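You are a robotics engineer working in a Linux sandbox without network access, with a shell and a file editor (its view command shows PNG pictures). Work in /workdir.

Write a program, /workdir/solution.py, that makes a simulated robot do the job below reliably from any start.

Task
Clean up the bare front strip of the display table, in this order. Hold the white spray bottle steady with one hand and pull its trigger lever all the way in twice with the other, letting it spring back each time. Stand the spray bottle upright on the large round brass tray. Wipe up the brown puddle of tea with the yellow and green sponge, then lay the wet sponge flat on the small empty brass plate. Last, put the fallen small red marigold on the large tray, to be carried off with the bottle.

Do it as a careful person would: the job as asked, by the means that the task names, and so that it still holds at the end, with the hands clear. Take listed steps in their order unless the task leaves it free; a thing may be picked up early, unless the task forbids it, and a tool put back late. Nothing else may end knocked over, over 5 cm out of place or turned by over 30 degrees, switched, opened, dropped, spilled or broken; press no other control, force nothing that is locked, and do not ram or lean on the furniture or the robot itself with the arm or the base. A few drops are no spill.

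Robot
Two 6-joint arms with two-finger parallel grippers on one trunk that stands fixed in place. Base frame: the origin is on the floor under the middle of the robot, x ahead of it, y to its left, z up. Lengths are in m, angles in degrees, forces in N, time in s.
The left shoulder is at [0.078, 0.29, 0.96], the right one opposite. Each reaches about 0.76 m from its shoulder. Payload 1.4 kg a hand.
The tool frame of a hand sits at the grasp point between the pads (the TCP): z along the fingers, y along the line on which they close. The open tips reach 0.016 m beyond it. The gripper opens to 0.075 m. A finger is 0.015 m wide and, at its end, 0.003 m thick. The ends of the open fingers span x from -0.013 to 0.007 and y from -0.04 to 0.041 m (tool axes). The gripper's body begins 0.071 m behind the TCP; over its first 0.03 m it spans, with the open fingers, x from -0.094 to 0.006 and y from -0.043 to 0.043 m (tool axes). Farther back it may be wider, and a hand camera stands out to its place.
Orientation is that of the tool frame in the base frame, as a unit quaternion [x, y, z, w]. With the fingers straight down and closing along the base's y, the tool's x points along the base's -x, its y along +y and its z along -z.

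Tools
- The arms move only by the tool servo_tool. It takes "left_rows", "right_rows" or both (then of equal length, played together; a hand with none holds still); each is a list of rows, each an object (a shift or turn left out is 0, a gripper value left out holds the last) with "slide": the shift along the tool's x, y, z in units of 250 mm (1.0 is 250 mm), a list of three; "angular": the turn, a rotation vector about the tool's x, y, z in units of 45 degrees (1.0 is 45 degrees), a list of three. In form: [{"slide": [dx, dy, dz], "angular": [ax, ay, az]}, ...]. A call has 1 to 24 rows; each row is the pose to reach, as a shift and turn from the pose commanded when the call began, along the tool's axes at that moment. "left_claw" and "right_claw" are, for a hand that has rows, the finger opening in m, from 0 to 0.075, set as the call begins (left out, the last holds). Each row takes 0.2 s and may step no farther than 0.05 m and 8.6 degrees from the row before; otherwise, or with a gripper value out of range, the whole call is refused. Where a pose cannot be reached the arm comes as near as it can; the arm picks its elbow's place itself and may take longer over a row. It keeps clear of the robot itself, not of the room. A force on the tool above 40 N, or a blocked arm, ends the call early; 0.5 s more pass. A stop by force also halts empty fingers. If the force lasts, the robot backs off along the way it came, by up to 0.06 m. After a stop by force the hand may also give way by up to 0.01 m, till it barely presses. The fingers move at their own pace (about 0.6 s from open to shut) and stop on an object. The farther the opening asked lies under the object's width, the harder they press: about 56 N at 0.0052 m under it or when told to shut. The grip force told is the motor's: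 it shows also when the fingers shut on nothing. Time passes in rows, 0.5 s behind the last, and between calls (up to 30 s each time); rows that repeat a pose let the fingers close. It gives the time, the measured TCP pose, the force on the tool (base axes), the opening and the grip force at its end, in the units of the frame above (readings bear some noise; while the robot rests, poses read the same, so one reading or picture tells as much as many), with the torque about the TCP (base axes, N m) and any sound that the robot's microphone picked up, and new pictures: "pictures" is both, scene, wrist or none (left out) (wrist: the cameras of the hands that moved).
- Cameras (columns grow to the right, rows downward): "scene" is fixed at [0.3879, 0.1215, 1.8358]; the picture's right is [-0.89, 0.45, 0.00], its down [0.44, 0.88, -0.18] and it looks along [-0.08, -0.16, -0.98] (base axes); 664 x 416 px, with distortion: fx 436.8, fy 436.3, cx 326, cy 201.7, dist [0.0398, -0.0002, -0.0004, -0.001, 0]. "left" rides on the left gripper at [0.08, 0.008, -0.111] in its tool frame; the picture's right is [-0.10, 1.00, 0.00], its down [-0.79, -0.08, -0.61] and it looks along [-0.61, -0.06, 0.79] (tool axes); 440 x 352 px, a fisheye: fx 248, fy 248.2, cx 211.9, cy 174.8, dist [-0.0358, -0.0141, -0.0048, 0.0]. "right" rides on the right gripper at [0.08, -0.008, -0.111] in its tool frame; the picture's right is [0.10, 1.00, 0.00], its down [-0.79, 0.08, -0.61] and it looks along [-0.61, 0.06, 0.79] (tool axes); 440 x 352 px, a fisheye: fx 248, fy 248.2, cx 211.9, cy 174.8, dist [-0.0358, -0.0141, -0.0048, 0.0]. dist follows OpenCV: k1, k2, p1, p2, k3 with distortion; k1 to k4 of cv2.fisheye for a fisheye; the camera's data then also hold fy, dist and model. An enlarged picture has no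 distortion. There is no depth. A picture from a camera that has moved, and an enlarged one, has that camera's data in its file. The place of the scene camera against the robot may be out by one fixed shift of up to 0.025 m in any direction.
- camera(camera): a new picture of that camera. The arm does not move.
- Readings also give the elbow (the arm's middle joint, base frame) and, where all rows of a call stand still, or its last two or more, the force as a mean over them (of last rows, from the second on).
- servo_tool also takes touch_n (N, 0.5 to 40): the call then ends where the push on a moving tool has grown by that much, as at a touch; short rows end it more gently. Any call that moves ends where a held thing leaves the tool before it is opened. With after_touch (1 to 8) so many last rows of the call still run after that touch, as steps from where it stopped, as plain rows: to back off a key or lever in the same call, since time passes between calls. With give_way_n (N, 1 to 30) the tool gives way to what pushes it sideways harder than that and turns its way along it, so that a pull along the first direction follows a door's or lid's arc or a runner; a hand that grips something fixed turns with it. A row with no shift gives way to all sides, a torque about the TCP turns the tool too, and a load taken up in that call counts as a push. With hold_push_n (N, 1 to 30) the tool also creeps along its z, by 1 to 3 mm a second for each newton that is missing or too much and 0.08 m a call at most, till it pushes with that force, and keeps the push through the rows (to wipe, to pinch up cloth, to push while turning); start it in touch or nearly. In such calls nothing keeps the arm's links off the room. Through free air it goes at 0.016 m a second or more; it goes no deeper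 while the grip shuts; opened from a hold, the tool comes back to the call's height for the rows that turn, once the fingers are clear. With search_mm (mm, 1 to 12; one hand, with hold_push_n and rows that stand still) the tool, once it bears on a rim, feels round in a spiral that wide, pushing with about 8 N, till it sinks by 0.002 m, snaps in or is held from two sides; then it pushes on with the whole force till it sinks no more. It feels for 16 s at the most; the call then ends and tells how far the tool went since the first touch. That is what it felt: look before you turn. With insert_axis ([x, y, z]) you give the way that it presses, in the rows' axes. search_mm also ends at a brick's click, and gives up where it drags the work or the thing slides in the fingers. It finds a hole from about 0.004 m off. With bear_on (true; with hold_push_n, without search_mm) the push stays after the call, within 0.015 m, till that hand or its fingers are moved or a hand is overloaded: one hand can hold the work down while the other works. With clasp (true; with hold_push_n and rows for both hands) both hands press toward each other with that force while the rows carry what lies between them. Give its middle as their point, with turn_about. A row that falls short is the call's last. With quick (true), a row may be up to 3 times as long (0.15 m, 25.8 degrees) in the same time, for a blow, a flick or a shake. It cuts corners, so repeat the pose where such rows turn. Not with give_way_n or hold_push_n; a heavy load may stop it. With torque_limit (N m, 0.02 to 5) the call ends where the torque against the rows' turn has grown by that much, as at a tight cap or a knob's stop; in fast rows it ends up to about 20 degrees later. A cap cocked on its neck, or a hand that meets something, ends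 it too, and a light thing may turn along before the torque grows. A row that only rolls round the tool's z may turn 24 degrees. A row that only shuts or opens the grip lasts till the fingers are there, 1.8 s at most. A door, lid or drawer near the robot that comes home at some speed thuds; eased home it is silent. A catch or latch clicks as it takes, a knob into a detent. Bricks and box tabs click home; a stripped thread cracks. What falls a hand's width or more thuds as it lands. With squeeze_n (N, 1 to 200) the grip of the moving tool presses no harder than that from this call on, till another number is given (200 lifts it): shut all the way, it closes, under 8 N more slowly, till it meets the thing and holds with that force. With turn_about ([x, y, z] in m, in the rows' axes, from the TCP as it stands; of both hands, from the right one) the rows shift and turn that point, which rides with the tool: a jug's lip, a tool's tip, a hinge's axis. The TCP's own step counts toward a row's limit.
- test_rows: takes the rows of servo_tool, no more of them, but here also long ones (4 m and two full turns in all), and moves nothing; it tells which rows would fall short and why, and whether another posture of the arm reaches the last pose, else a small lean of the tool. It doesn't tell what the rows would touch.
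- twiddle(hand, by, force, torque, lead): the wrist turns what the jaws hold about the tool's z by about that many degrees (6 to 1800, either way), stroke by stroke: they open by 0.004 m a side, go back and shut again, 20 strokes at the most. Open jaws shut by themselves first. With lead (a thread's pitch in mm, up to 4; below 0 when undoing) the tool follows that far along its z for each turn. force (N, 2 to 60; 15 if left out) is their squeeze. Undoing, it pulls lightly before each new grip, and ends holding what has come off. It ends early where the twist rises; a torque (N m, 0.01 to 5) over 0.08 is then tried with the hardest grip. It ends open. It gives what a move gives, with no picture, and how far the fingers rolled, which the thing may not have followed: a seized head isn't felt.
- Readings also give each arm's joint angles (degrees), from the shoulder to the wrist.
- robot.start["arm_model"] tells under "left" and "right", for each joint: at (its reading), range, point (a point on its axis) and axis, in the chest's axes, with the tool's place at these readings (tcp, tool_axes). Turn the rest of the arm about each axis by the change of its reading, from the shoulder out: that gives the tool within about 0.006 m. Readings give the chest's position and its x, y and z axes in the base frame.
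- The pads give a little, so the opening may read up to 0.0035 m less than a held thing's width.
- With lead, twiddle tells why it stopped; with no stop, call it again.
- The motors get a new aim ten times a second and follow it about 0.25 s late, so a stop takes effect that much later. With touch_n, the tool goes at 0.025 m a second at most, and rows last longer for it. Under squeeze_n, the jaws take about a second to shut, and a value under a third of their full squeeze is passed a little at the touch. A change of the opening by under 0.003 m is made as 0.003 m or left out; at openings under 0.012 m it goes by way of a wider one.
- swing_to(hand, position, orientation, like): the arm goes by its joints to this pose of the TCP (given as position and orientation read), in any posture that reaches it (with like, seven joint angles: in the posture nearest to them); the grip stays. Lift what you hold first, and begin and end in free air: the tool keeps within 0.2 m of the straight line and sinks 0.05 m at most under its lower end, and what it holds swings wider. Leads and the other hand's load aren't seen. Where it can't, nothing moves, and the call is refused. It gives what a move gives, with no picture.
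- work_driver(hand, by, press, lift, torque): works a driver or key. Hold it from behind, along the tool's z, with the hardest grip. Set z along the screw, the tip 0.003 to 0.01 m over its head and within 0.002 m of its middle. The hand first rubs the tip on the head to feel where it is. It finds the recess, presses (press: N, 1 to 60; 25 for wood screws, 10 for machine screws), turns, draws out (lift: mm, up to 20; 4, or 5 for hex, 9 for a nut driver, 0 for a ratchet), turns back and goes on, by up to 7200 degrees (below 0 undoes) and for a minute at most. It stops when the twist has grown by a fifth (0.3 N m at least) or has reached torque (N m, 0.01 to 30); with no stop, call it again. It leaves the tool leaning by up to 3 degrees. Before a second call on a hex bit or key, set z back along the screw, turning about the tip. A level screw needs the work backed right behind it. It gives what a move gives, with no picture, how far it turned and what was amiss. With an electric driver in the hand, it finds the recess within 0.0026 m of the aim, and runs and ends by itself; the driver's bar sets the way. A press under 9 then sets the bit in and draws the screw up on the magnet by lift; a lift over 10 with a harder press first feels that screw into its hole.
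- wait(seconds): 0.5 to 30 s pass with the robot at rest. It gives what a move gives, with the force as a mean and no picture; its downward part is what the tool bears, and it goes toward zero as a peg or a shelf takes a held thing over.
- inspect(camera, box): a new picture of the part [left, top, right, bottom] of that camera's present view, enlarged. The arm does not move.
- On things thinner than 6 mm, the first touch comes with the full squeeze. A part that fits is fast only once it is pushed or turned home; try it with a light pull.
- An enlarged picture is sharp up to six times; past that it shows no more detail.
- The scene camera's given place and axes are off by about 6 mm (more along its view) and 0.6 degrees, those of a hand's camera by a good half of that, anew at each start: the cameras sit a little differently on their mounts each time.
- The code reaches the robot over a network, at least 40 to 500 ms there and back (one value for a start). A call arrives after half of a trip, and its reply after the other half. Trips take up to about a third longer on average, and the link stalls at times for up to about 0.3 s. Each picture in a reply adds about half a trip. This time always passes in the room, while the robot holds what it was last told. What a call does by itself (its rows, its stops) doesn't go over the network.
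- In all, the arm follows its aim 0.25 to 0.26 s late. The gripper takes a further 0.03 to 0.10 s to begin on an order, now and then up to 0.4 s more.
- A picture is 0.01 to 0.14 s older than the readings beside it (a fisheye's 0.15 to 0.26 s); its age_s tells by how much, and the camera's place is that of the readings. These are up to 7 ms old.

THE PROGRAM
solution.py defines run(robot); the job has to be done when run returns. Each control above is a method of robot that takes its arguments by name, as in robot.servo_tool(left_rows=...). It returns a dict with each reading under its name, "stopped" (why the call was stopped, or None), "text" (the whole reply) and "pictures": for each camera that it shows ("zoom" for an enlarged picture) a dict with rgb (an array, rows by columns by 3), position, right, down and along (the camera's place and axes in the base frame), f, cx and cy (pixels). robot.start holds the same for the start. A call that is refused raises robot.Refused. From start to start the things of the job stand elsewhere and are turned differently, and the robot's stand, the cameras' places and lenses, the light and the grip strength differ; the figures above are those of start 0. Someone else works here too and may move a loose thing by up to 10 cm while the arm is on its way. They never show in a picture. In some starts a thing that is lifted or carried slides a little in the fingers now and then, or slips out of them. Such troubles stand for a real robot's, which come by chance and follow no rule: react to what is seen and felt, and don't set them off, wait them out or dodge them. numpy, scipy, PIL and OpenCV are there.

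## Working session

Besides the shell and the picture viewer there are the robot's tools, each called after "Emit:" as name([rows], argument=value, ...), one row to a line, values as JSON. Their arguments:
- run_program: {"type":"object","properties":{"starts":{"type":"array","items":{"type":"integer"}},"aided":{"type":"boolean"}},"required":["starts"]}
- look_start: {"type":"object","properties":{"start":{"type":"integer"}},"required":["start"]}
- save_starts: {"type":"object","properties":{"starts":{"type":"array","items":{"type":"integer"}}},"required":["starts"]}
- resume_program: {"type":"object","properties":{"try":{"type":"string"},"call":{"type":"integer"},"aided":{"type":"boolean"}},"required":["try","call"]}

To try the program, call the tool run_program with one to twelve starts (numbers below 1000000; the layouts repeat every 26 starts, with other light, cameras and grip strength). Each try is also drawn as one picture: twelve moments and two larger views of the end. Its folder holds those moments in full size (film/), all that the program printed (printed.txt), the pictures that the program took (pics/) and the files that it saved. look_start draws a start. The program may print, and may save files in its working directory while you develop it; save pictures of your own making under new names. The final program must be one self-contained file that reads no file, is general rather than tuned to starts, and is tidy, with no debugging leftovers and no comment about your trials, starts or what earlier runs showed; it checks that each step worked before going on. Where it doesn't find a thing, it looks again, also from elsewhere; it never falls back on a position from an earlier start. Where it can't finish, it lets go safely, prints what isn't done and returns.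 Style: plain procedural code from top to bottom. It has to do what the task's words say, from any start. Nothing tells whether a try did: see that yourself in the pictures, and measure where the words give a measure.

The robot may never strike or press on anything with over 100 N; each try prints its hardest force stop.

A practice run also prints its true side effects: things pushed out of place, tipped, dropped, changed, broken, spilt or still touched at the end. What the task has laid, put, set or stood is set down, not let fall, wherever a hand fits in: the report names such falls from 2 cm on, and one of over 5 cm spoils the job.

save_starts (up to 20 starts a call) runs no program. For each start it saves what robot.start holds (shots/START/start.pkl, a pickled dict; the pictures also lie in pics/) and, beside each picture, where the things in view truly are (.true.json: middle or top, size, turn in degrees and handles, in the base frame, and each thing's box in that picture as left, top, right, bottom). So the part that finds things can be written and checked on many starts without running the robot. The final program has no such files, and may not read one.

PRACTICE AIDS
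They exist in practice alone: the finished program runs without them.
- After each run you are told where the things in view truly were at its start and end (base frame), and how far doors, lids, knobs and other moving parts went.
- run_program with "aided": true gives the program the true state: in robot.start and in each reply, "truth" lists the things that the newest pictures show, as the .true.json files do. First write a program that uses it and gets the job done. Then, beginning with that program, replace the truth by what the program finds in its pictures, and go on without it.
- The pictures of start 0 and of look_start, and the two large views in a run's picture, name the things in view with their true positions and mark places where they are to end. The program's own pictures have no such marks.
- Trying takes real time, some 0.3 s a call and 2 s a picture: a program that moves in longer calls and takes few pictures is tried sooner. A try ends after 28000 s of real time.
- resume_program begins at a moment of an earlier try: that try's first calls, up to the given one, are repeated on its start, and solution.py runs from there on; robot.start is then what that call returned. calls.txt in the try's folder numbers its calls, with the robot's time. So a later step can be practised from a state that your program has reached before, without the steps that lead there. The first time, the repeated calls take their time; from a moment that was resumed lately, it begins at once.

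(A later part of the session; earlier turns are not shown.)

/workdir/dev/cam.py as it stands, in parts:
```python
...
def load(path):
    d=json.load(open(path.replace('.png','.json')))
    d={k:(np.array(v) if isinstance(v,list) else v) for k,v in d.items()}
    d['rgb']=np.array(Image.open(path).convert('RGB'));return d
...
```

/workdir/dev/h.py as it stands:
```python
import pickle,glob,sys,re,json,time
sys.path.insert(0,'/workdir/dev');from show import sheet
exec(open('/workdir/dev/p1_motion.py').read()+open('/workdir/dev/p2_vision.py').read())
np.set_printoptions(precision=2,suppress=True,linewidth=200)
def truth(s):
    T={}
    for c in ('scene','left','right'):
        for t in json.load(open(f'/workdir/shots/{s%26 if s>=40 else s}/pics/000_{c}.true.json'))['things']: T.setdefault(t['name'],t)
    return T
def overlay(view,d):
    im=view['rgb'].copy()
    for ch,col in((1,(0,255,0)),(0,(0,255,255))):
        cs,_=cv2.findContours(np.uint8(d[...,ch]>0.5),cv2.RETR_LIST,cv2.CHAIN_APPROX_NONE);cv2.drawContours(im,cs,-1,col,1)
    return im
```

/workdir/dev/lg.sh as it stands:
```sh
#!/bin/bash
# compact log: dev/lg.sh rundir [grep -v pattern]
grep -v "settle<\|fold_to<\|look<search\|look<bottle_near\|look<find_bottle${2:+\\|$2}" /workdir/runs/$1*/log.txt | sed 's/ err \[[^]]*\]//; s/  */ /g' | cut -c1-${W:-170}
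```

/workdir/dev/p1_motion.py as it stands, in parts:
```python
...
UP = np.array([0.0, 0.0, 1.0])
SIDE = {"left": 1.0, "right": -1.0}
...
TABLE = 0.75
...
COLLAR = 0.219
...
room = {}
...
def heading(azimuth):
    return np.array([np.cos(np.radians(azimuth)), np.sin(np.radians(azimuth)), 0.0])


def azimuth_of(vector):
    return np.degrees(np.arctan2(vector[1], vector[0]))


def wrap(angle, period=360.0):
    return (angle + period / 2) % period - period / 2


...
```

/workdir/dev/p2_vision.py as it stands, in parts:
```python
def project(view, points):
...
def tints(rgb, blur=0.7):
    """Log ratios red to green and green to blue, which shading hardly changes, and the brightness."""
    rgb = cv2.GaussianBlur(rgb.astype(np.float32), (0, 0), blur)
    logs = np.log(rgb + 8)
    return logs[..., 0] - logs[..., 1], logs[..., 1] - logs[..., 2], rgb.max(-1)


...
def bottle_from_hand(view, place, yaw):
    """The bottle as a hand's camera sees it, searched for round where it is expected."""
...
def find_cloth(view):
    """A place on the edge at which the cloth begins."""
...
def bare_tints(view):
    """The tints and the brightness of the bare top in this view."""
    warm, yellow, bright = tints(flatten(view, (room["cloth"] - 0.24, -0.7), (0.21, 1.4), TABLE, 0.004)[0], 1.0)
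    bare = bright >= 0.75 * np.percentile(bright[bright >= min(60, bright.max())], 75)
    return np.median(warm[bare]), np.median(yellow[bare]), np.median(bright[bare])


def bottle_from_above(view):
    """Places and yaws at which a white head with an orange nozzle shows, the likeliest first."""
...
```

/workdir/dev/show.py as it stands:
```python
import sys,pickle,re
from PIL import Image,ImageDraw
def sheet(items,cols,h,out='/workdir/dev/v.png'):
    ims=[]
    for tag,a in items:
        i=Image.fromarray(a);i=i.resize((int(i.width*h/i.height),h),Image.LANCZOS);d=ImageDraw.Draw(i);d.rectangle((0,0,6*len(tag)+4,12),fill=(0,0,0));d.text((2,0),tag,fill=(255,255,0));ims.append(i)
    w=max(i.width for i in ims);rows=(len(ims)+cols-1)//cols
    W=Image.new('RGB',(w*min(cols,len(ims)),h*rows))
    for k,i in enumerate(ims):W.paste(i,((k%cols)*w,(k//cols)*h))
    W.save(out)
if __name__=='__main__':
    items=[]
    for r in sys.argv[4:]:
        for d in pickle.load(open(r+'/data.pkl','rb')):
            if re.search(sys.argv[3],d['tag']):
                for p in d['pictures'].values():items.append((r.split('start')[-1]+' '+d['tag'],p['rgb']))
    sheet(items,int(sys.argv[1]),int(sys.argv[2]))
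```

```bash
cd /workdir && ls runs | tail -30 && python3 - <<'E'
import pickle
D=pickle.load(open('runs/016_start14/data.pkl','rb'))
for d in D:
    if 'scene' in d['tag'] and 'note' not in d['tag']: print(d['tag'],end=' | ')
E
W=200 dev/lg.sh 016_start14 | head -60
```

```text
002_start1
004_start0
005_start14
006_start1
006_start6
007_start0
007_start10
007_start15
007_start17
007_start21
007_start7
007_start9
008_start0
008_start1
009_start0
009_start1
010_start1
011_start1
012_start0
013_start18
013_start9
014_start9
015_start9
016_start14
016_start18
3 camera scene search | 4 camera scene search | 5 camera scene find_bottle | 6 inspect scene find_bottle | 7 camera scene find_bottle | 8 inspect scene find_bottle | 9 camera scene find_bottle | 10 inspect scene find_bottle | 11 camera scene search | 12 camera scene find_bottle | 13 inspect scene find_bottle | 14 camera scene find_bottle | 15 inspect scene find_bottle | 16 camera scene find_bottle | 17 inspect scene find_bottle | 32 camera scene search | 43 camera scene take_bottle | 46 camera scene lead_bottle | 48 camera scene release_bottle | 53 camera scene search | 54 camera scene find_bottle | 55 inspect scene find_bottle | 56 camera scene find_bottle | 57 inspect scene find_bottle | 58 camera scene search | 59 camera scene find_bottle | 60 inspect scene find_bottle | 61 camera scene find_bottle | 62 inspect scene find_bottle | 77 camera scene search | 91 camera scene take_bottle | 93 camera scene lead_bottle | 128 camera scene carry_to_tray | 130 camera scene lead_bottle | 131 camera scene carry_to_tray | 133 camera scene lead_bottle | 137 camera scene search | 138 camera scene find_bottle | 139 inspect scene find_bottle | 140 camera scene find_bottle | 141 inspect scene find_bottle | 142 camera scene find_bottle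 | 143 inspect scene find_bottle | 144 camera scene search | 145 camera scene find_bottle | 146 inspect scene find_bottle | 147 camera scene find_bottle | 148 inspect scene find_bottle | 149 camera scene find_bottle | 150 inspect scene find_bottle | 156 camera scene search | 165 camera scene search | 166 camera scene find_bottle | 167 inspect scene find_bottle | 168 camera scene find_bottle | 169 inspect scene find_bottle | 170 camera scene find_bottle | 171 inspect scene find_bottle | 172 camera scene search | 173 camera scene find_bottle | 174 inspect scene find_bottle | 175 camera scene find_bottle | 176 inspect scene find_bottle | 177 camera scene find_bottle | 178 inspect scene find_bottle | 197 camera scene search |  # search find_cloth scene {place=[0.598 0. 0.75 ]}
 # candidate {place=[ 0.5113 -0.1946 0.969 ] yaw=70.25 lean=[-0. -0.] match=(0.2733 0.9832)}
 # candidate {place=[ 0.4898 -0.1054 0.969 ] yaw=314.4 lean=[-0. 0.] match=(0.3954 0.8319)}
 # candidate {place=[ 0.4807 -0.1201 0.969 ] yaw=332.7 lean=[-0. 0.] match=(0.2972 0.9138)}
 # candidate {place=[ 0.4898 -0.1052 0.969 ] yaw=314.4 lean=[-0. 0.] match=(0.3965 0.8289)}
 # candidate {place=[ 0.5109 -0.1945 0.969 ] yaw=69.71 lean=[-0. -0.] match=(0.2732 0.9828)}
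 # candidate {place=[ 0.4797 -0.1214 0.969 ] yaw=334.3 lean=[-0. 0.] match=(0.2874 0.9206)}
 # candidate {place=[ 0.4898 -0.1052 0.969 ] yaw=314.3 lean=[-0. 0.] match=(0.4011 0.8336)}
 # candidate {place=[ 0.4801 -0.1208 0.969 ] yaw=333.7 lean=[-0. 0.] match=(0.2971 0.9205)}
 # candidate {place=[ 0.4744 -0.1389 0.969 ] yaw=-7.632 lean=[-0. 0.] match=(0.2272 0.9824)}
 # search <lambda> scene None
 # candidate {place=[ 0.5114 -0.1946 0.969 ] yaw=70.32 lean=[-0. -0.] match=(0.2739 0.983)}
 # candidate {place=[ 0.4896 -0.1055 0.969 ] yaw=314.6 lean=[-0. 0.] match=(0.3936 0.8349)}
 # candidate {place=[ 0.4807 -0.1201 0.969 ] yaw=332.7 lean=[-0. 0.] match=(0.2976 0.9142)}
 # candidate {place=[ 0.5113 -0.1947 0.969 ] yaw=70.41 lean=[-0. -0.] match=(0.275 0.9832)}
 # candidate {place=[ 0.4895 -0.1055 0.969 ] yaw=314.7 lean=[-0. 0.] match=(0.3943 0.8323)}
 # candidate {place=[ 0.48 -0.1211 0.969 ] yaw=334 lean=[-0. 0.] match=(0.2914 0.9183)}
 # candidate {place=[ 0.4898 -0.1051 0.969 ] yaw=314.2 lean=[-0. 0.] match=(0.4016 0.8326)}
 # candidate {place=[ 0.4806 -0.12 0.969 ] yaw=332.7 lean=[-0. 0.] match=(0.302 0.9152)}
 # candidate {place=[ 0.4744 -0.1389 0.969 ] yaw=-7.469 lean=[-0. 0.] match=(0.2273 0.9824)}
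 # search <lambda> scene None
 # candidate {place=[ 0.454 -0.2483 0.9696] yaw=204 lean=[-44.1 -14.1] match=(0.4193 0.7208)}
 # candidate {place=[ 0.4451 -0.2266 0.9715] yaw=207.8 lean=[-46.3 -18.1] match=(0.3999 0.714)}
 # candidate {place=[ 0.3355 -0.234 0.9671] yaw=19.11 lean=[-38.7 -23.4] match=(0.2974 0.7087)}
 # candidate {place=[ 0.3511 -0.2673 0.966 ] yaw=21.83 lean=[-42.8 -24.2] match=(0.3303 0.6485)}
 # candidate {place=[ 0.3434 -0.2526 0.966 ] yaw=16.42 lean=[-44.1 -24.5] match=(0.312 0.6555)}
 # candidate {place=[ 0.4584 -0.2472 0.9629] yaw=209.7 lean=[-39.7 -19.5] match=(0.2794 0.7556)}
 # candidate {place=[ 0.333 -0.2323 0.9603] yaw=20.14 lean=[-7.9 -6.1] match=(0.1343 0.8642)}
 # candidate {place=[ 0.3676 -0.286 0.9533] yaw=30.97 lean=[-4. -6.6] match=(0.1709 0.8317)}
 # candidate {place=[ 0.3259 -0.2192 0.9578] yaw=13.47 lean=[-10.3 -6.9] match=(0.1231 0.8213)}
 # search <lambda> left None
 # candidate {place=[ 0.557 -0.0533 0.9951] yaw=259.7 lean=[-1.2 0.9] match=(0.8931 0.9141)}
 # search <lambda> right {place=[ 0.557 -0.0533 0.9951] yaw=259.7 lean=[-1.2 0.9] match=(0.8931 0.9141)}
 # search find_tray scene {place=[0.4385 0.1858 0.77 ] yaw=-3.633e-06 lean=[-0. 0.] match=0.6075}
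 # plan (right 79.67 25)
 # bottle_near right {place=[ 0.5307 -0.0638 0.9657] yaw=256.7 lean=[-7.3 -3.9] match=(0.8973 0.7614)}
 # bottle_near right {place=[ 0.5261 -0.0669 0.9745] yaw=258.4 lean=[-5.6 -4.2] match=(0.9128 0.6115)}
42 grip<take_bottle r n6 at [ 0.5238 -0.0754 1.013 ] sag [ 3 -6 3] az 79.6 p 25.0 r -4.9 F [-6.2, -0.8, -1.2] gap 0.024 56.5
 # shift right [0. 0. 0.]
43 note<take_bottle camera scene T:spray [0.529, -0.079, 0.885] y79.0 t0 z0.75 trig -0.0
44 lead_bottle<spin_bottle r n24 at [ 0.5264 -0.0594 1.0206] sag [ 4 5 -8] az -14.9 p 25.1 r -0.5 F [-6.3, -5.8, -3.9] gap 0.024 57.1
45 lead_bottle<spin_bottle r n2 at [ 0.5268 -0.0595 1.0198] sag [9 6 7] az -15.0 p 25.1 r -0.5 F [-2.9, -3.0, -2.4] gap 0.024 57.1
46 note<lead_bottle camera scene T:spray [0.533, -0.076, 0.887] y-15.0 t5 z0.748 trig -0.0
 # release [ 4.458 -1.0449 -0.0073] [ 0.5392 -0.0415 0.7626]
47 release_bottle<turn_for_left r n3 at [ 0.5337 -0.0441 1.0187] sag [ 2 -5 9] az -15.4 p 25.6 r -3.9 F [-6.4, -6.2, -0.3] gap 0.024 57.5
48 note<release_bottle camera scene T:spray [0.537, -0.068, 0.887] y-15.0 t8 z0.747 trig -0.0
 # release [ 1.3024 0.3801 -0.0563] [ 0.5397 -0.0404 0.7607]
49 grip<let_go r n5 at [ 0.5361 -0.0449 1.016 ] sag [ 5 -5 6] az -16.2 p 25.5 r -4.5 F [-4.8, -4.1, -1.1] gap 0.075 0.1
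50 let_go<release_bottle r n6 at [ 0.435 -0.0093 1.0089] sag [10 1 -1] az -15.8 p 26.0 r -4.8 F [2.8, 5.1, 1.1] gap 0.0748 0.1
 # candidate {place=[ 0.5081 -0.1328 0.969 ] yaw=110.2 lean=[-0. -0.] match=(0.5149 0.8322)}
 # candidate {place=[ 0.4917 -0.1356 0.969 ] yaw=92.66 lean=[-0. -0.] match=(0.4322 0.8943)}
 # candidate {place=[ 0.4715 -0.132 0.969 ] yaw=70.05 lean=[-0. -0.] match=(0.3562 0.893)}
 # candidate {place=[ 0.5087 -0.1326 0.969 ] yaw=110.7 lean=[-0. -0.] match=(0.5188 0.8298)}
 # candidate {place=[ 0.491 -0.1356 0.969 ] yaw=91.73 lean=[-0. -0.] match=(0.4332 0.8955)}
 # candidate {place=[ 0.4717 -0.1318 0.969 ] yaw=70.11 lean=[-0. -0.] match=(0.3577 0.8932)}
 # search <lambda> scene None
 # candidate {place=[ 0.5082 -0.1328 0.969 ] yaw=110.3 lean=[-0. -0.] match=(0.5144 0.8324)}
 # candidate {place=[ 0.4921 -0.1355 0.969 ] yaw=93.04 lean=[-0. -0.] match=(0.4336 0.8937)}
 # candidate {place=[ 0.4716 -0.132 0.969 ] yaw=70.05 lean=[-0. -0.] match=(0.3565 0.8935)}
 # candidate {place=[ 0.5087 -0.1325 0.969 ] yaw=110.8 lean=[-0. -0.] match=(0.5185 0.8286)}
```

View /workdir/start0/pics/000_scene.png

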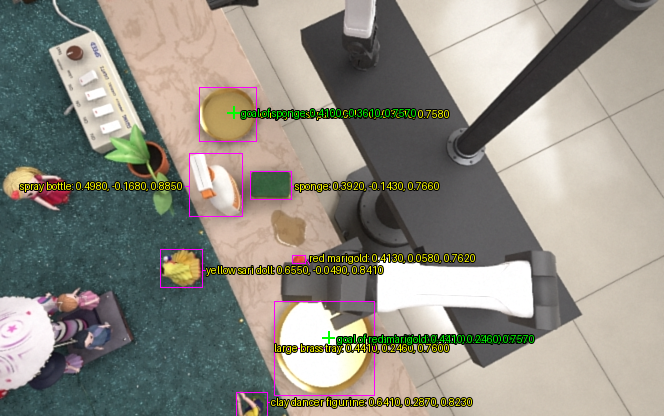

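```bash
cd /workdir && python3 dev/show.py 2 416 '^(4|137) camera scene|^(6|139) inspect' runs/016_start14
```

```text
(no output)
```

View /workdir/dev/v.png

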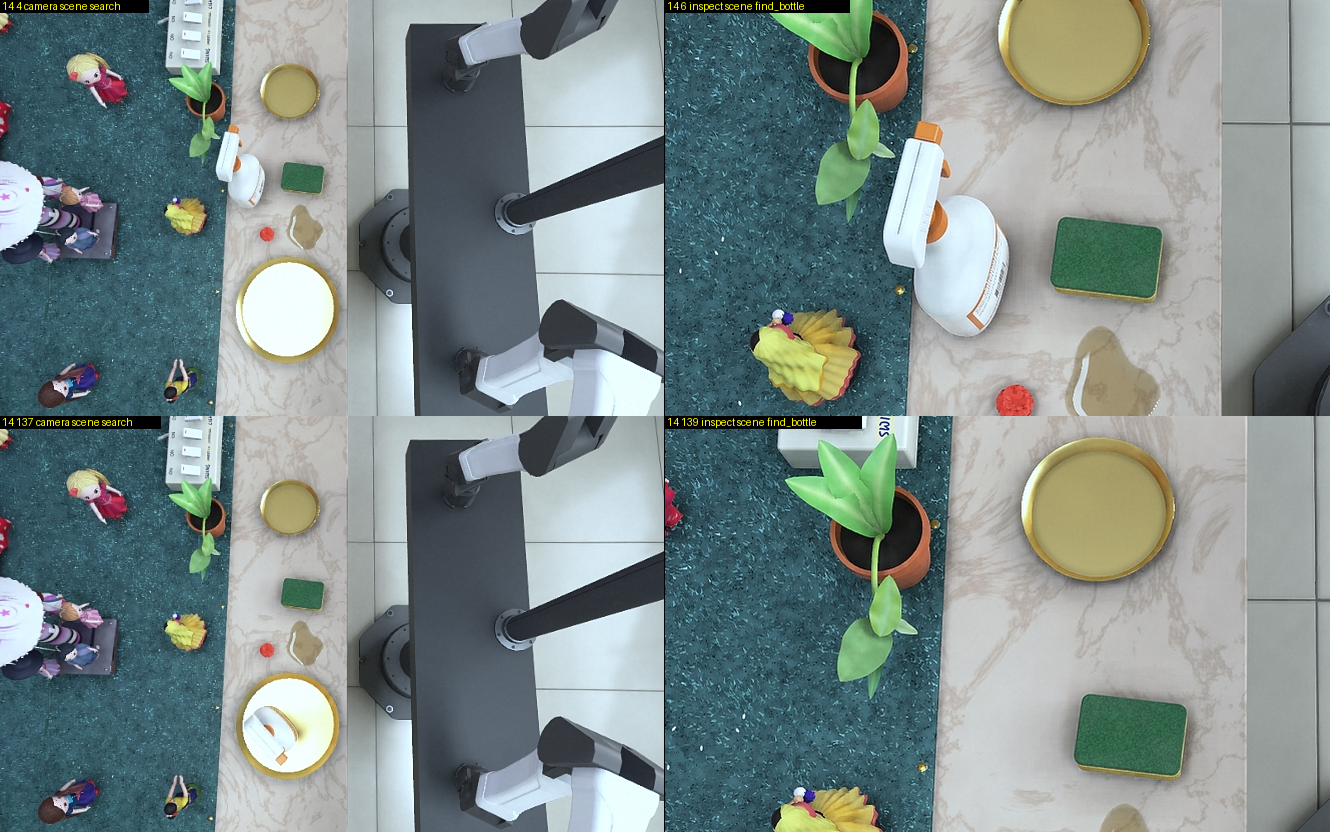

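```bash
cd /workdir && cat > dev/t9.py <<'E'
exec(open('/workdir/dev/h.py').read())
for s in range(40):
    S=pickle.load(open(f'/workdir/shots/{s}/start.pkl','rb'));v=S['pictures']['scene']
    c=find_cloth(v); room['cloth']=c['place'][0]
    b=bare_tints(v)
    T=truth(s);t=T['spray bottle']
    p=np.array(t['centre']);p[2]=TABLE+COLLAR
    best=None
    g=bottle_from_above(v)
    d=[k for k,(pl,y) in enumerate(g) if np.linalg.norm((pl-p)[:2])<0.04]
    w,y,br=tints(v['rgb'])
    px=project(v,p+0.05*UP).astype(int)
    win=(slice(max(px[1]-14,0),px[1]+15),slice(px[0]-14,px[0]+15))
    m=br[win]>=np.percentile(br[win],80) if br[win].size else None
    print(s,'bare',np.array(b),'head',np.array([np.median(a[win][m]) for a in (w,y,br)]) if m is not None else None,'rank',d[:1])
E
python3 dev/t9.py
```

```text
0 bare [  0.13   0.1  208.95] head [  0.01   0.02 254.37] rank [0]
1 bare [  0.15   0.12 211.73] head [  0.01   0.03 252.63] rank [0]
2 bare [  0.13   0.12 213.16] head [  0.03   0.03 239.86] rank [0]
3 bare [  0.11   0.09 210.01] head [ -0.01  -0.   245.38] rank [0]
4 bare [  0.08   0.07 212.73] head [ -0.02  -0.01 246.56] rank [0]
5 bare [  0.1    0.07 204.96] head [  0.01   0.   246.98] rank [0]
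6 bare [  0.12   0.08 193.6 ] head [  0.01  -0.01 236.85] rank [0]
7 bare [  0.1    0.07 211.6 ] head [ -0.01   0.01 253.21] rank [0]
8 bare [  0.13   0.06 207.35] head [  0.01  -0.01 253.41] rank [0]
9 bare [  0.08   0.07 216.86] head [ -0.01  -0.01 250.04] rank [2]
10 bare [  0.12   0.07 178.71] head [  0.02  -0.   219.36] rank [0]
11 bare [  0.13   0.12 239.17] head [  0.     0.   254.83] rank [0]
12 bare [  0.1    0.09 227.91] head [  0.    0.  254.9] rank [0]
13 bare [  0.14   0.12 172.16] head [  0.03   0.02 199.49] rank [0]
14 bare [  0.01   0.01 184.01] head [ -0.1   -0.02 254.64] rank []
15 bare [  0.11   0.11 213.28] head [ -0.01   0.01 252.64] rank [0]
16 bare [  0.11   0.1  224.56] head [  0.01   0.02 253.28] rank [0]
17 bare [  0.11   0.07 182.79] head [ -0.    -0.01 224.66] rank [0]
18 bare [  0.18   0.15 224.97] head [  0.03   0.05 254.94] rank [0]
19 bare [  0.13   0.11 193.09] head [  0.01   0.02 232.7 ] rank [0]
20 bare [  0.16   0.13 220.85] head [  0.02   0.03 254.41] rank [0]
21 bare [  0.12   0.1  210.39] head [ -0.     0.02 244.66] rank [0]
22 bare [  0.11   0.08 222.51] head [ -0.01  -0.01 253.97] rank [0]
23 bare [  0.14   0.18 224.4 ] head [  0.02   0.06 254.61] rank [0]
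24 bare [  0.15   0.12 225.54] head [  0.04   0.03 252.79] rank [0]
25 bare [  0.14   0.11 145.49] head [  0.02   0.03 167.95] rank [0]
26 bare [  0.12   0.12 211.5 ] head [  0.01   0.03 250.7 ] rank [0]
27 bare [  0.11   0.06 198.35] head [ -0.01  -0.02 247.23] rank [0]
28 bare [  0.12   0.14 227.78] head [  0.02   0.02 252.56] rank [0]
29 bare [  0.14   0.11 234.72] head [  0.     0.01 254.8 ] rank [0]
30 bare [  0.11   0.08 189.53] head [  0.01   0.01 228.17] rank [0]
31 bare [  0.16   0.12 240.45] head [  0.     0.   254.94] rank [0]
32 bare [  0.12   0.08 215.65] head [  0.     0.   254.76] rank [0]
33 bare [  0.16   0.12 218.67] head [  0.04   0.02 251.95] rank [0]
34 bare [  0.13   0.1  200.78] head [  0.01   0.   237.65] rank [0]
35 bare [  0.08   0.1  212.32] head [ -0.02   0.01 242.46] rank [0]
36 bare [  0.1    0.08 205.06] head [ -0.01  -0.   241.45] rank [0]
37 bare [  0.14   0.1  224.45] head [  0.01  -0.01 254.68] rank [0]
38 bare [  0.15   0.12 167.77] head [  0.03   0.03 193.82] rank [0]
39 bare [  0.14   0.12 228.16] head [  0.     0.   254.88] rank [0]
```

```bash
cd /workdir && cat > dev/t9.py <<'E'
exec(open('/workdir/dev/h.py').read())
for s in range(40):
    S=pickle.load(open(f'/workdir/shots/{s}/start.pkl','rb'));v=S['pictures']['scene']
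    c=find_cloth(v); room['cloth']=c['place'][0]
    print(s,*[np.array(bare_tints(S['pictures'][c])) for c in ('scene','left','right')])
for r in ('016_start14','016_start18'):
    D=pickle.load(open(f'/workdir/runs/{r}/data.pkl','rb'))
    for c in ('scene','left','right'):
        out=[]
        for d in D:
            if f'camera {c}' in d['tag'] and 'cloth' in d['room']:
                room['cloth']=d['room']['cloth'];out.append(bare_tints(d['pictures'][c]))
        print(r,c,np.array(out)[::max(1,len(out)//8)].T)
E
python3 dev/t9.py 2>&1 | grep -v Warn
```

```text
0 [  0.13   0.1  208.95] [  0.09   0.09 233.62] [  0.14   0.12 246.97]
1 [  0.15   0.12 211.73] [  0.13   0.11 252.01] [  0.09   0.09 252.45]
2 [  0.13   0.12 213.16] [  0.14   0.12 204.66] [  0.13   0.12 220.15]
3 [  0.11   0.09 210.01] [  0.1    0.1  230.21] [  0.1    0.09 236.97]
4 [  0.08   0.07 212.73] [  0.11   0.11 252.39] [  0.1    0.1  207.79]
5 [  0.1    0.07 204.96] [  0.14   0.1  222.95] [  0.12   0.09 217.87]
6 [  0.12   0.08 193.6 ] [  0.1    0.08 223.3 ] [  0.12   0.07 219.14]
7 [  0.1    0.07 211.6 ] [  0.07   0.04 202.38] [  0.11   0.07 207.6 ]
8 [  0.13   0.06 207.35] [  0.1    0.06 219.02] [  0.11   0.06 214.43]
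9 [  0.08   0.07 216.86] [  0.14   0.12 211.92] [  0.07   0.06 239.27]
10 [  0.12   0.07 178.71] [  0.12   0.09 194.45] [  0.13   0.09 194.4 ]
11 [  0.13   0.12 239.17] [  0.11   0.1  222.61] [  0.14   0.14 221.14]
12 [  0.1    0.09 227.91] [  0.     0.05 253.79] [  0.05   0.07 245.19]
13 [  0.14   0.12 172.16] [  0.09   0.11 222.06] [  0.1    0.1  205.05]
14 [  0.01   0.01 184.01] [  0.09   0.06 213.21] [  0.12   0.08 197.04]
15 [  0.11   0.11 213.28] [  0.15   0.16 213.24] [  0.08   0.09 211.91]
16 [  0.11   0.1  224.56] [  0.12   0.11 198.6 ] [  0.12   0.1  203.49]
17 [  0.11   0.07 182.79] [  0.15   0.09 219.66] [  0.14   0.07 192.96]
18 [  0.18   0.15 224.97] [  0.06   0.11 253.88] [  0.06   0.13 253.79]
19 [  0.13   0.11 193.09] [  0.13   0.12 209.61] [  0.11   0.1  205.49]
20 [  0.16   0.13 220.85] [  0.09   0.12 247.34] [  0.06   0.08 231.3 ]
21 [  0.12   0.1  210.39] [  0.1    0.1  235.73] [  0.01   0.07 254.16]
22 [  0.11   0.08 222.51] [  0.11   0.12 237.03] [  0.14   0.13 230.12]
23 [  0.14   0.18 224.4 ] [  0.15   0.15 199.42] [  0.16   0.17 223.21]
24 [  0.15   0.12 225.54] [  0.1    0.12 214.61] [  0.11   0.1  233.39]
25 [  0.14   0.11 145.49] [  0.12   0.11 235.31] [  0.1    0.13 254.13]
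26 [  0.12   0.12 211.5 ] [  0.06   0.08 253.71] [  0.09   0.1  236.26]
27 [  0.11   0.06 198.35] [  0.1    0.07 226.67] [  0.06   0.05 242.32]
28 [  0.12   0.14 227.78] [  0.13   0.13 222.4 ] [  0.18   0.16 192.19]
29 [  0.14   0.11 234.72] [  0.1    0.12 208.42] [  0.15   0.14 180.86]
30 [  0.11   0.08 189.53] [  0.19   0.15 251.78] [  0.1    0.08 250.44]
31 [  0.16   0.12 240.45] [  0.15   0.14 211.21] [  0.15   0.1  213.48]
32 [  0.12   0.08 215.65] [  0.2    0.13 238.36] [  0.09   0.08 252.9 ]
33 [  0.16   0.12 218.67] [  0.11   0.11 237.66] [  0.12   0.11 198.11]
34 [  0.13   0.1  200.78] [  0.12   0.12 209.64] [  0.13   0.11 217.13]
35 [  0.08   0.1  212.32] [  0.12   0.12 206.26] [  0.14   0.15 221.38]
36 [  0.1    0.08 205.06] [  0.06   0.06 218.38] [  0.1    0.09 191.91]
37 [  0.14   0.1  224.45] [  0.1    0.09 252.9 ] [  0.12   0.12 247.15]
38 [  0.15   0.12 167.77] [  0.13   0.1  235.66] [  0.12   0.08 214.68]
39 [  0.14   0.12 228.16] [  0.04   0.09 253.62] [  0.11   0.11 235.93]
016_start14 scene [[  0.     0.     0.01   0.     0.     0.     0.     0.     0.  ]
 [  0.02   0.02   0.02   0.02   0.02   0.02   0.02   0.02   0.02]
 [191.54 191.5  189.22 191.6  191.89 192.25 192.26 192.2  192.2 ]]
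016_start14 left [[  0.09   0.09   0.09   0.09   0.09   0.09   0.09   0.09   0.09]
 [  0.07   0.07   0.07   0.07   0.08   0.07   0.07   0.07   0.07]
 [202.52 176.53 207.7  187.27 189.28 185.05 200.35 201.19 191.77]]
016_start14 right [[  0.12   0.1    0.12   0.08   0.08   0.08   0.08   0.12   0.12]
 [  0.08   0.07   0.08   0.09   0.07   0.08   0.08   0.08   0.08]
 [180.52 204.47 196.53 227.36 228.7  238.63 231.72 177.08 196.23]]
016_start18 scene [[  0.15   0.16   0.15   0.15   0.15   0.16   0.15   0.15   0.15]
 [  0.15   0.15   0.15   0.15   0.15   0.15   0.15   0.15   0.15]
 [242.12 235.13 243.57 242.76 243.47 237.45 244.62 244.42 244.7 ]]
016_start18 left [[  0.08   0.09   0.09   0.09   0.1    0.11   0.12   0.18   0.12]
 [  0.13   0.14   0.14   0.14   0.13   0.13   0.15   0.49   0.15]
 [247.58 234.71 243.27 245.76 238.85 243.1  236.83 200.22 211.63]]
016_start18 right [[  0.     0.    -0.     0.     0.     0.01  -0.     0.     0.11   0.05   0.1    0.05   0.01   0.1 ]
 [  0.25   0.09   0.     0.09   0.02   0.1    0.08   0.06   0.14   0.14   0.14   0.14   0.13   0.13]
 [254.56 254.37 254.69 254.34 254.62 253.96 254.37 254.6  241.17 254.08 250.39 254.19 254.27 252.63]]
```

```bash
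cd /workdir && cat > dev/t10.py <<'E'
exec(open('/workdir/dev/h.py').read())
from scipy.spatial.transform import Rotation
for r in sorted(glob.glob('/workdir/runs/*/data.pkl')):
    D=pickle.load(open(r,'rb'))
    seen=set()
    for d in D:
        if not isinstance(d,dict) or 'tag' not in d: continue
        for cam,v in d['pictures'].items():
            hand='left' if ' left' in d['tag'] else 'right' if ' right' in d['tag'] else None
            if cam!='zoom' or not hand or 'bottle_near' not in d['tag']: continue
            n=d['now'];ax=Rotation.from_quat(n[hand+'_orientation']).as_matrix();az=azimuth_of(ax[:,1])-90
            arm=-SIDE[hand]*n[hand+'_joint angles'][0]
            key=(hand,round(az/15))
            if key in seen: continue
            seen.add(key)
            t=[t for t in d['truth'] or [] if t['name']=='spray bottle']
            if not t: continue
            t=t[0]
            pos=np.array(n[hand+'_position'])
            v=dict(v,position=v['position']+ax@(d['room'][hand] if d['room'].get(hand) is not None else np.zeros(3)),hand=(pos,ax,n[hand+'_finger_gap']))
            best=None
            for yaw in (t['yaw'],t['yaw']+180):
                f=bottle_from_hand(v,np.r_[t['centre'][:2],TABLE+COLLAR],yaw)
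                if f and (best is None or f['match'][0]>best['match'][0]): best=f
            if best and best['match'][0]>.7:
                L=best['lean']
                print(r.split('/')[-2],hand,'tilt',t.get('tilt'),f'arm {arm:.0f} swerve {wrap(az-arm):.0f} pitch {-np.degrees(np.arcsin(ax[2,2])):.0f} | hand roll {L@heading(az):.1f} pitch {L@heading(az+90):.1f} | arm roll {L@heading(arm):.1f} pitch {L@heading(arm+90):.1f}')
E
python3 dev/t10.py 2>&1 | tail -40
```

```text
008_start0 left tilt 0 arm -24 swerve -67 pitch 15 | hand roll 0.7 pitch 4.3 | arm roll 4.2 pitch 1.1
008_start0 right tilt 2 arm -18 swerve 62 pitch 0 | hand roll 2.3 pitch -5.2 | arm roll 5.7 pitch -0.4
008_start1 left tilt 0 arm -21 swerve -36 pitch 25 | hand roll 1.8 pitch -0.7 | arm roll 1.0 pitch -1.6
008_start1 right tilt 1 arm 10 swerve 35 pitch -0 | hand roll 0.4 pitch -7.1 | arm roll 4.4 pitch -5.6
009_start0 left tilt 0 arm -24 swerve -67 pitch 15 | hand roll 0.5 pitch 4.5 | arm roll 4.3 pitch 1.3
009_start1 left tilt 0 arm -21 swerve -36 pitch 25 | hand roll 1.8 pitch -0.5 | arm roll 1.1 pitch -1.5
009_start1 right tilt 1 arm 9 swerve 36 pitch -0 | hand roll 0.2 pitch -6.9 | arm roll 4.3 pitch -5.5
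013_start18 left tilt 0 arm -48 swerve 27 pitch 25 | hand roll 1.9 pitch 10.2 | arm roll -2.9 pitch 10.0
013_start18 right tilt 0 arm 0 swerve 54 pitch -0 | hand roll 1.6 pitch -4.1 | arm roll 4.3 pitch -1.0
013_start9 right tilt 0 arm 13 swerve 13 pitch 24 | hand roll -3.9 pitch 8.3 | arm roll -5.7 pitch 7.2
013_start9 left tilt 0 arm -36 swerve 1 pitch 15 | hand roll -3.5 pitch 5.7 | arm roll -3.6 pitch 5.7
013_start9 right tilt 2 arm -4 swerve 57 pitch -0 | hand roll -4.7 pitch -3.7 | arm roll 0.6 pitch -6.0
016_start14 right tilt 0 arm -3 swerve 81 pitch 25 | hand roll -5.4 pitch 6.4 | arm roll -7.2 pitch -4.4
016_start14 left tilt 0 arm -45 swerve 21 pitch 24 | hand roll 0.9 pitch 3.2 | arm roll -0.3 pitch 3.3
016_start14 right tilt 0 arm -0 swerve 49 pitch -1 | hand roll -4.7 pitch -4.7 | arm roll 0.4 pitch -6.6
016_start14 right tilt 0 arm 7 swerve 49 pitch -1 | hand roll -4.3 pitch -4.7 | arm roll 0.7 pitch -6.3
016_start18 left tilt 0 arm -49 swerve 27 pitch 25 | hand roll 2.0 pitch 10.2 | arm roll -2.9 pitch 10.0
016_start18 right tilt 0 arm -3 swerve 56 pitch -1 | hand roll 1.3 pitch -3.6 | arm roll 3.7 pitch -1.0
016_start18 left tilt 0 arm 29 swerve -71 pitch 25 | hand roll 0.6 pitch 9.3 | arm roll 9.0 pitch 2.5
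```

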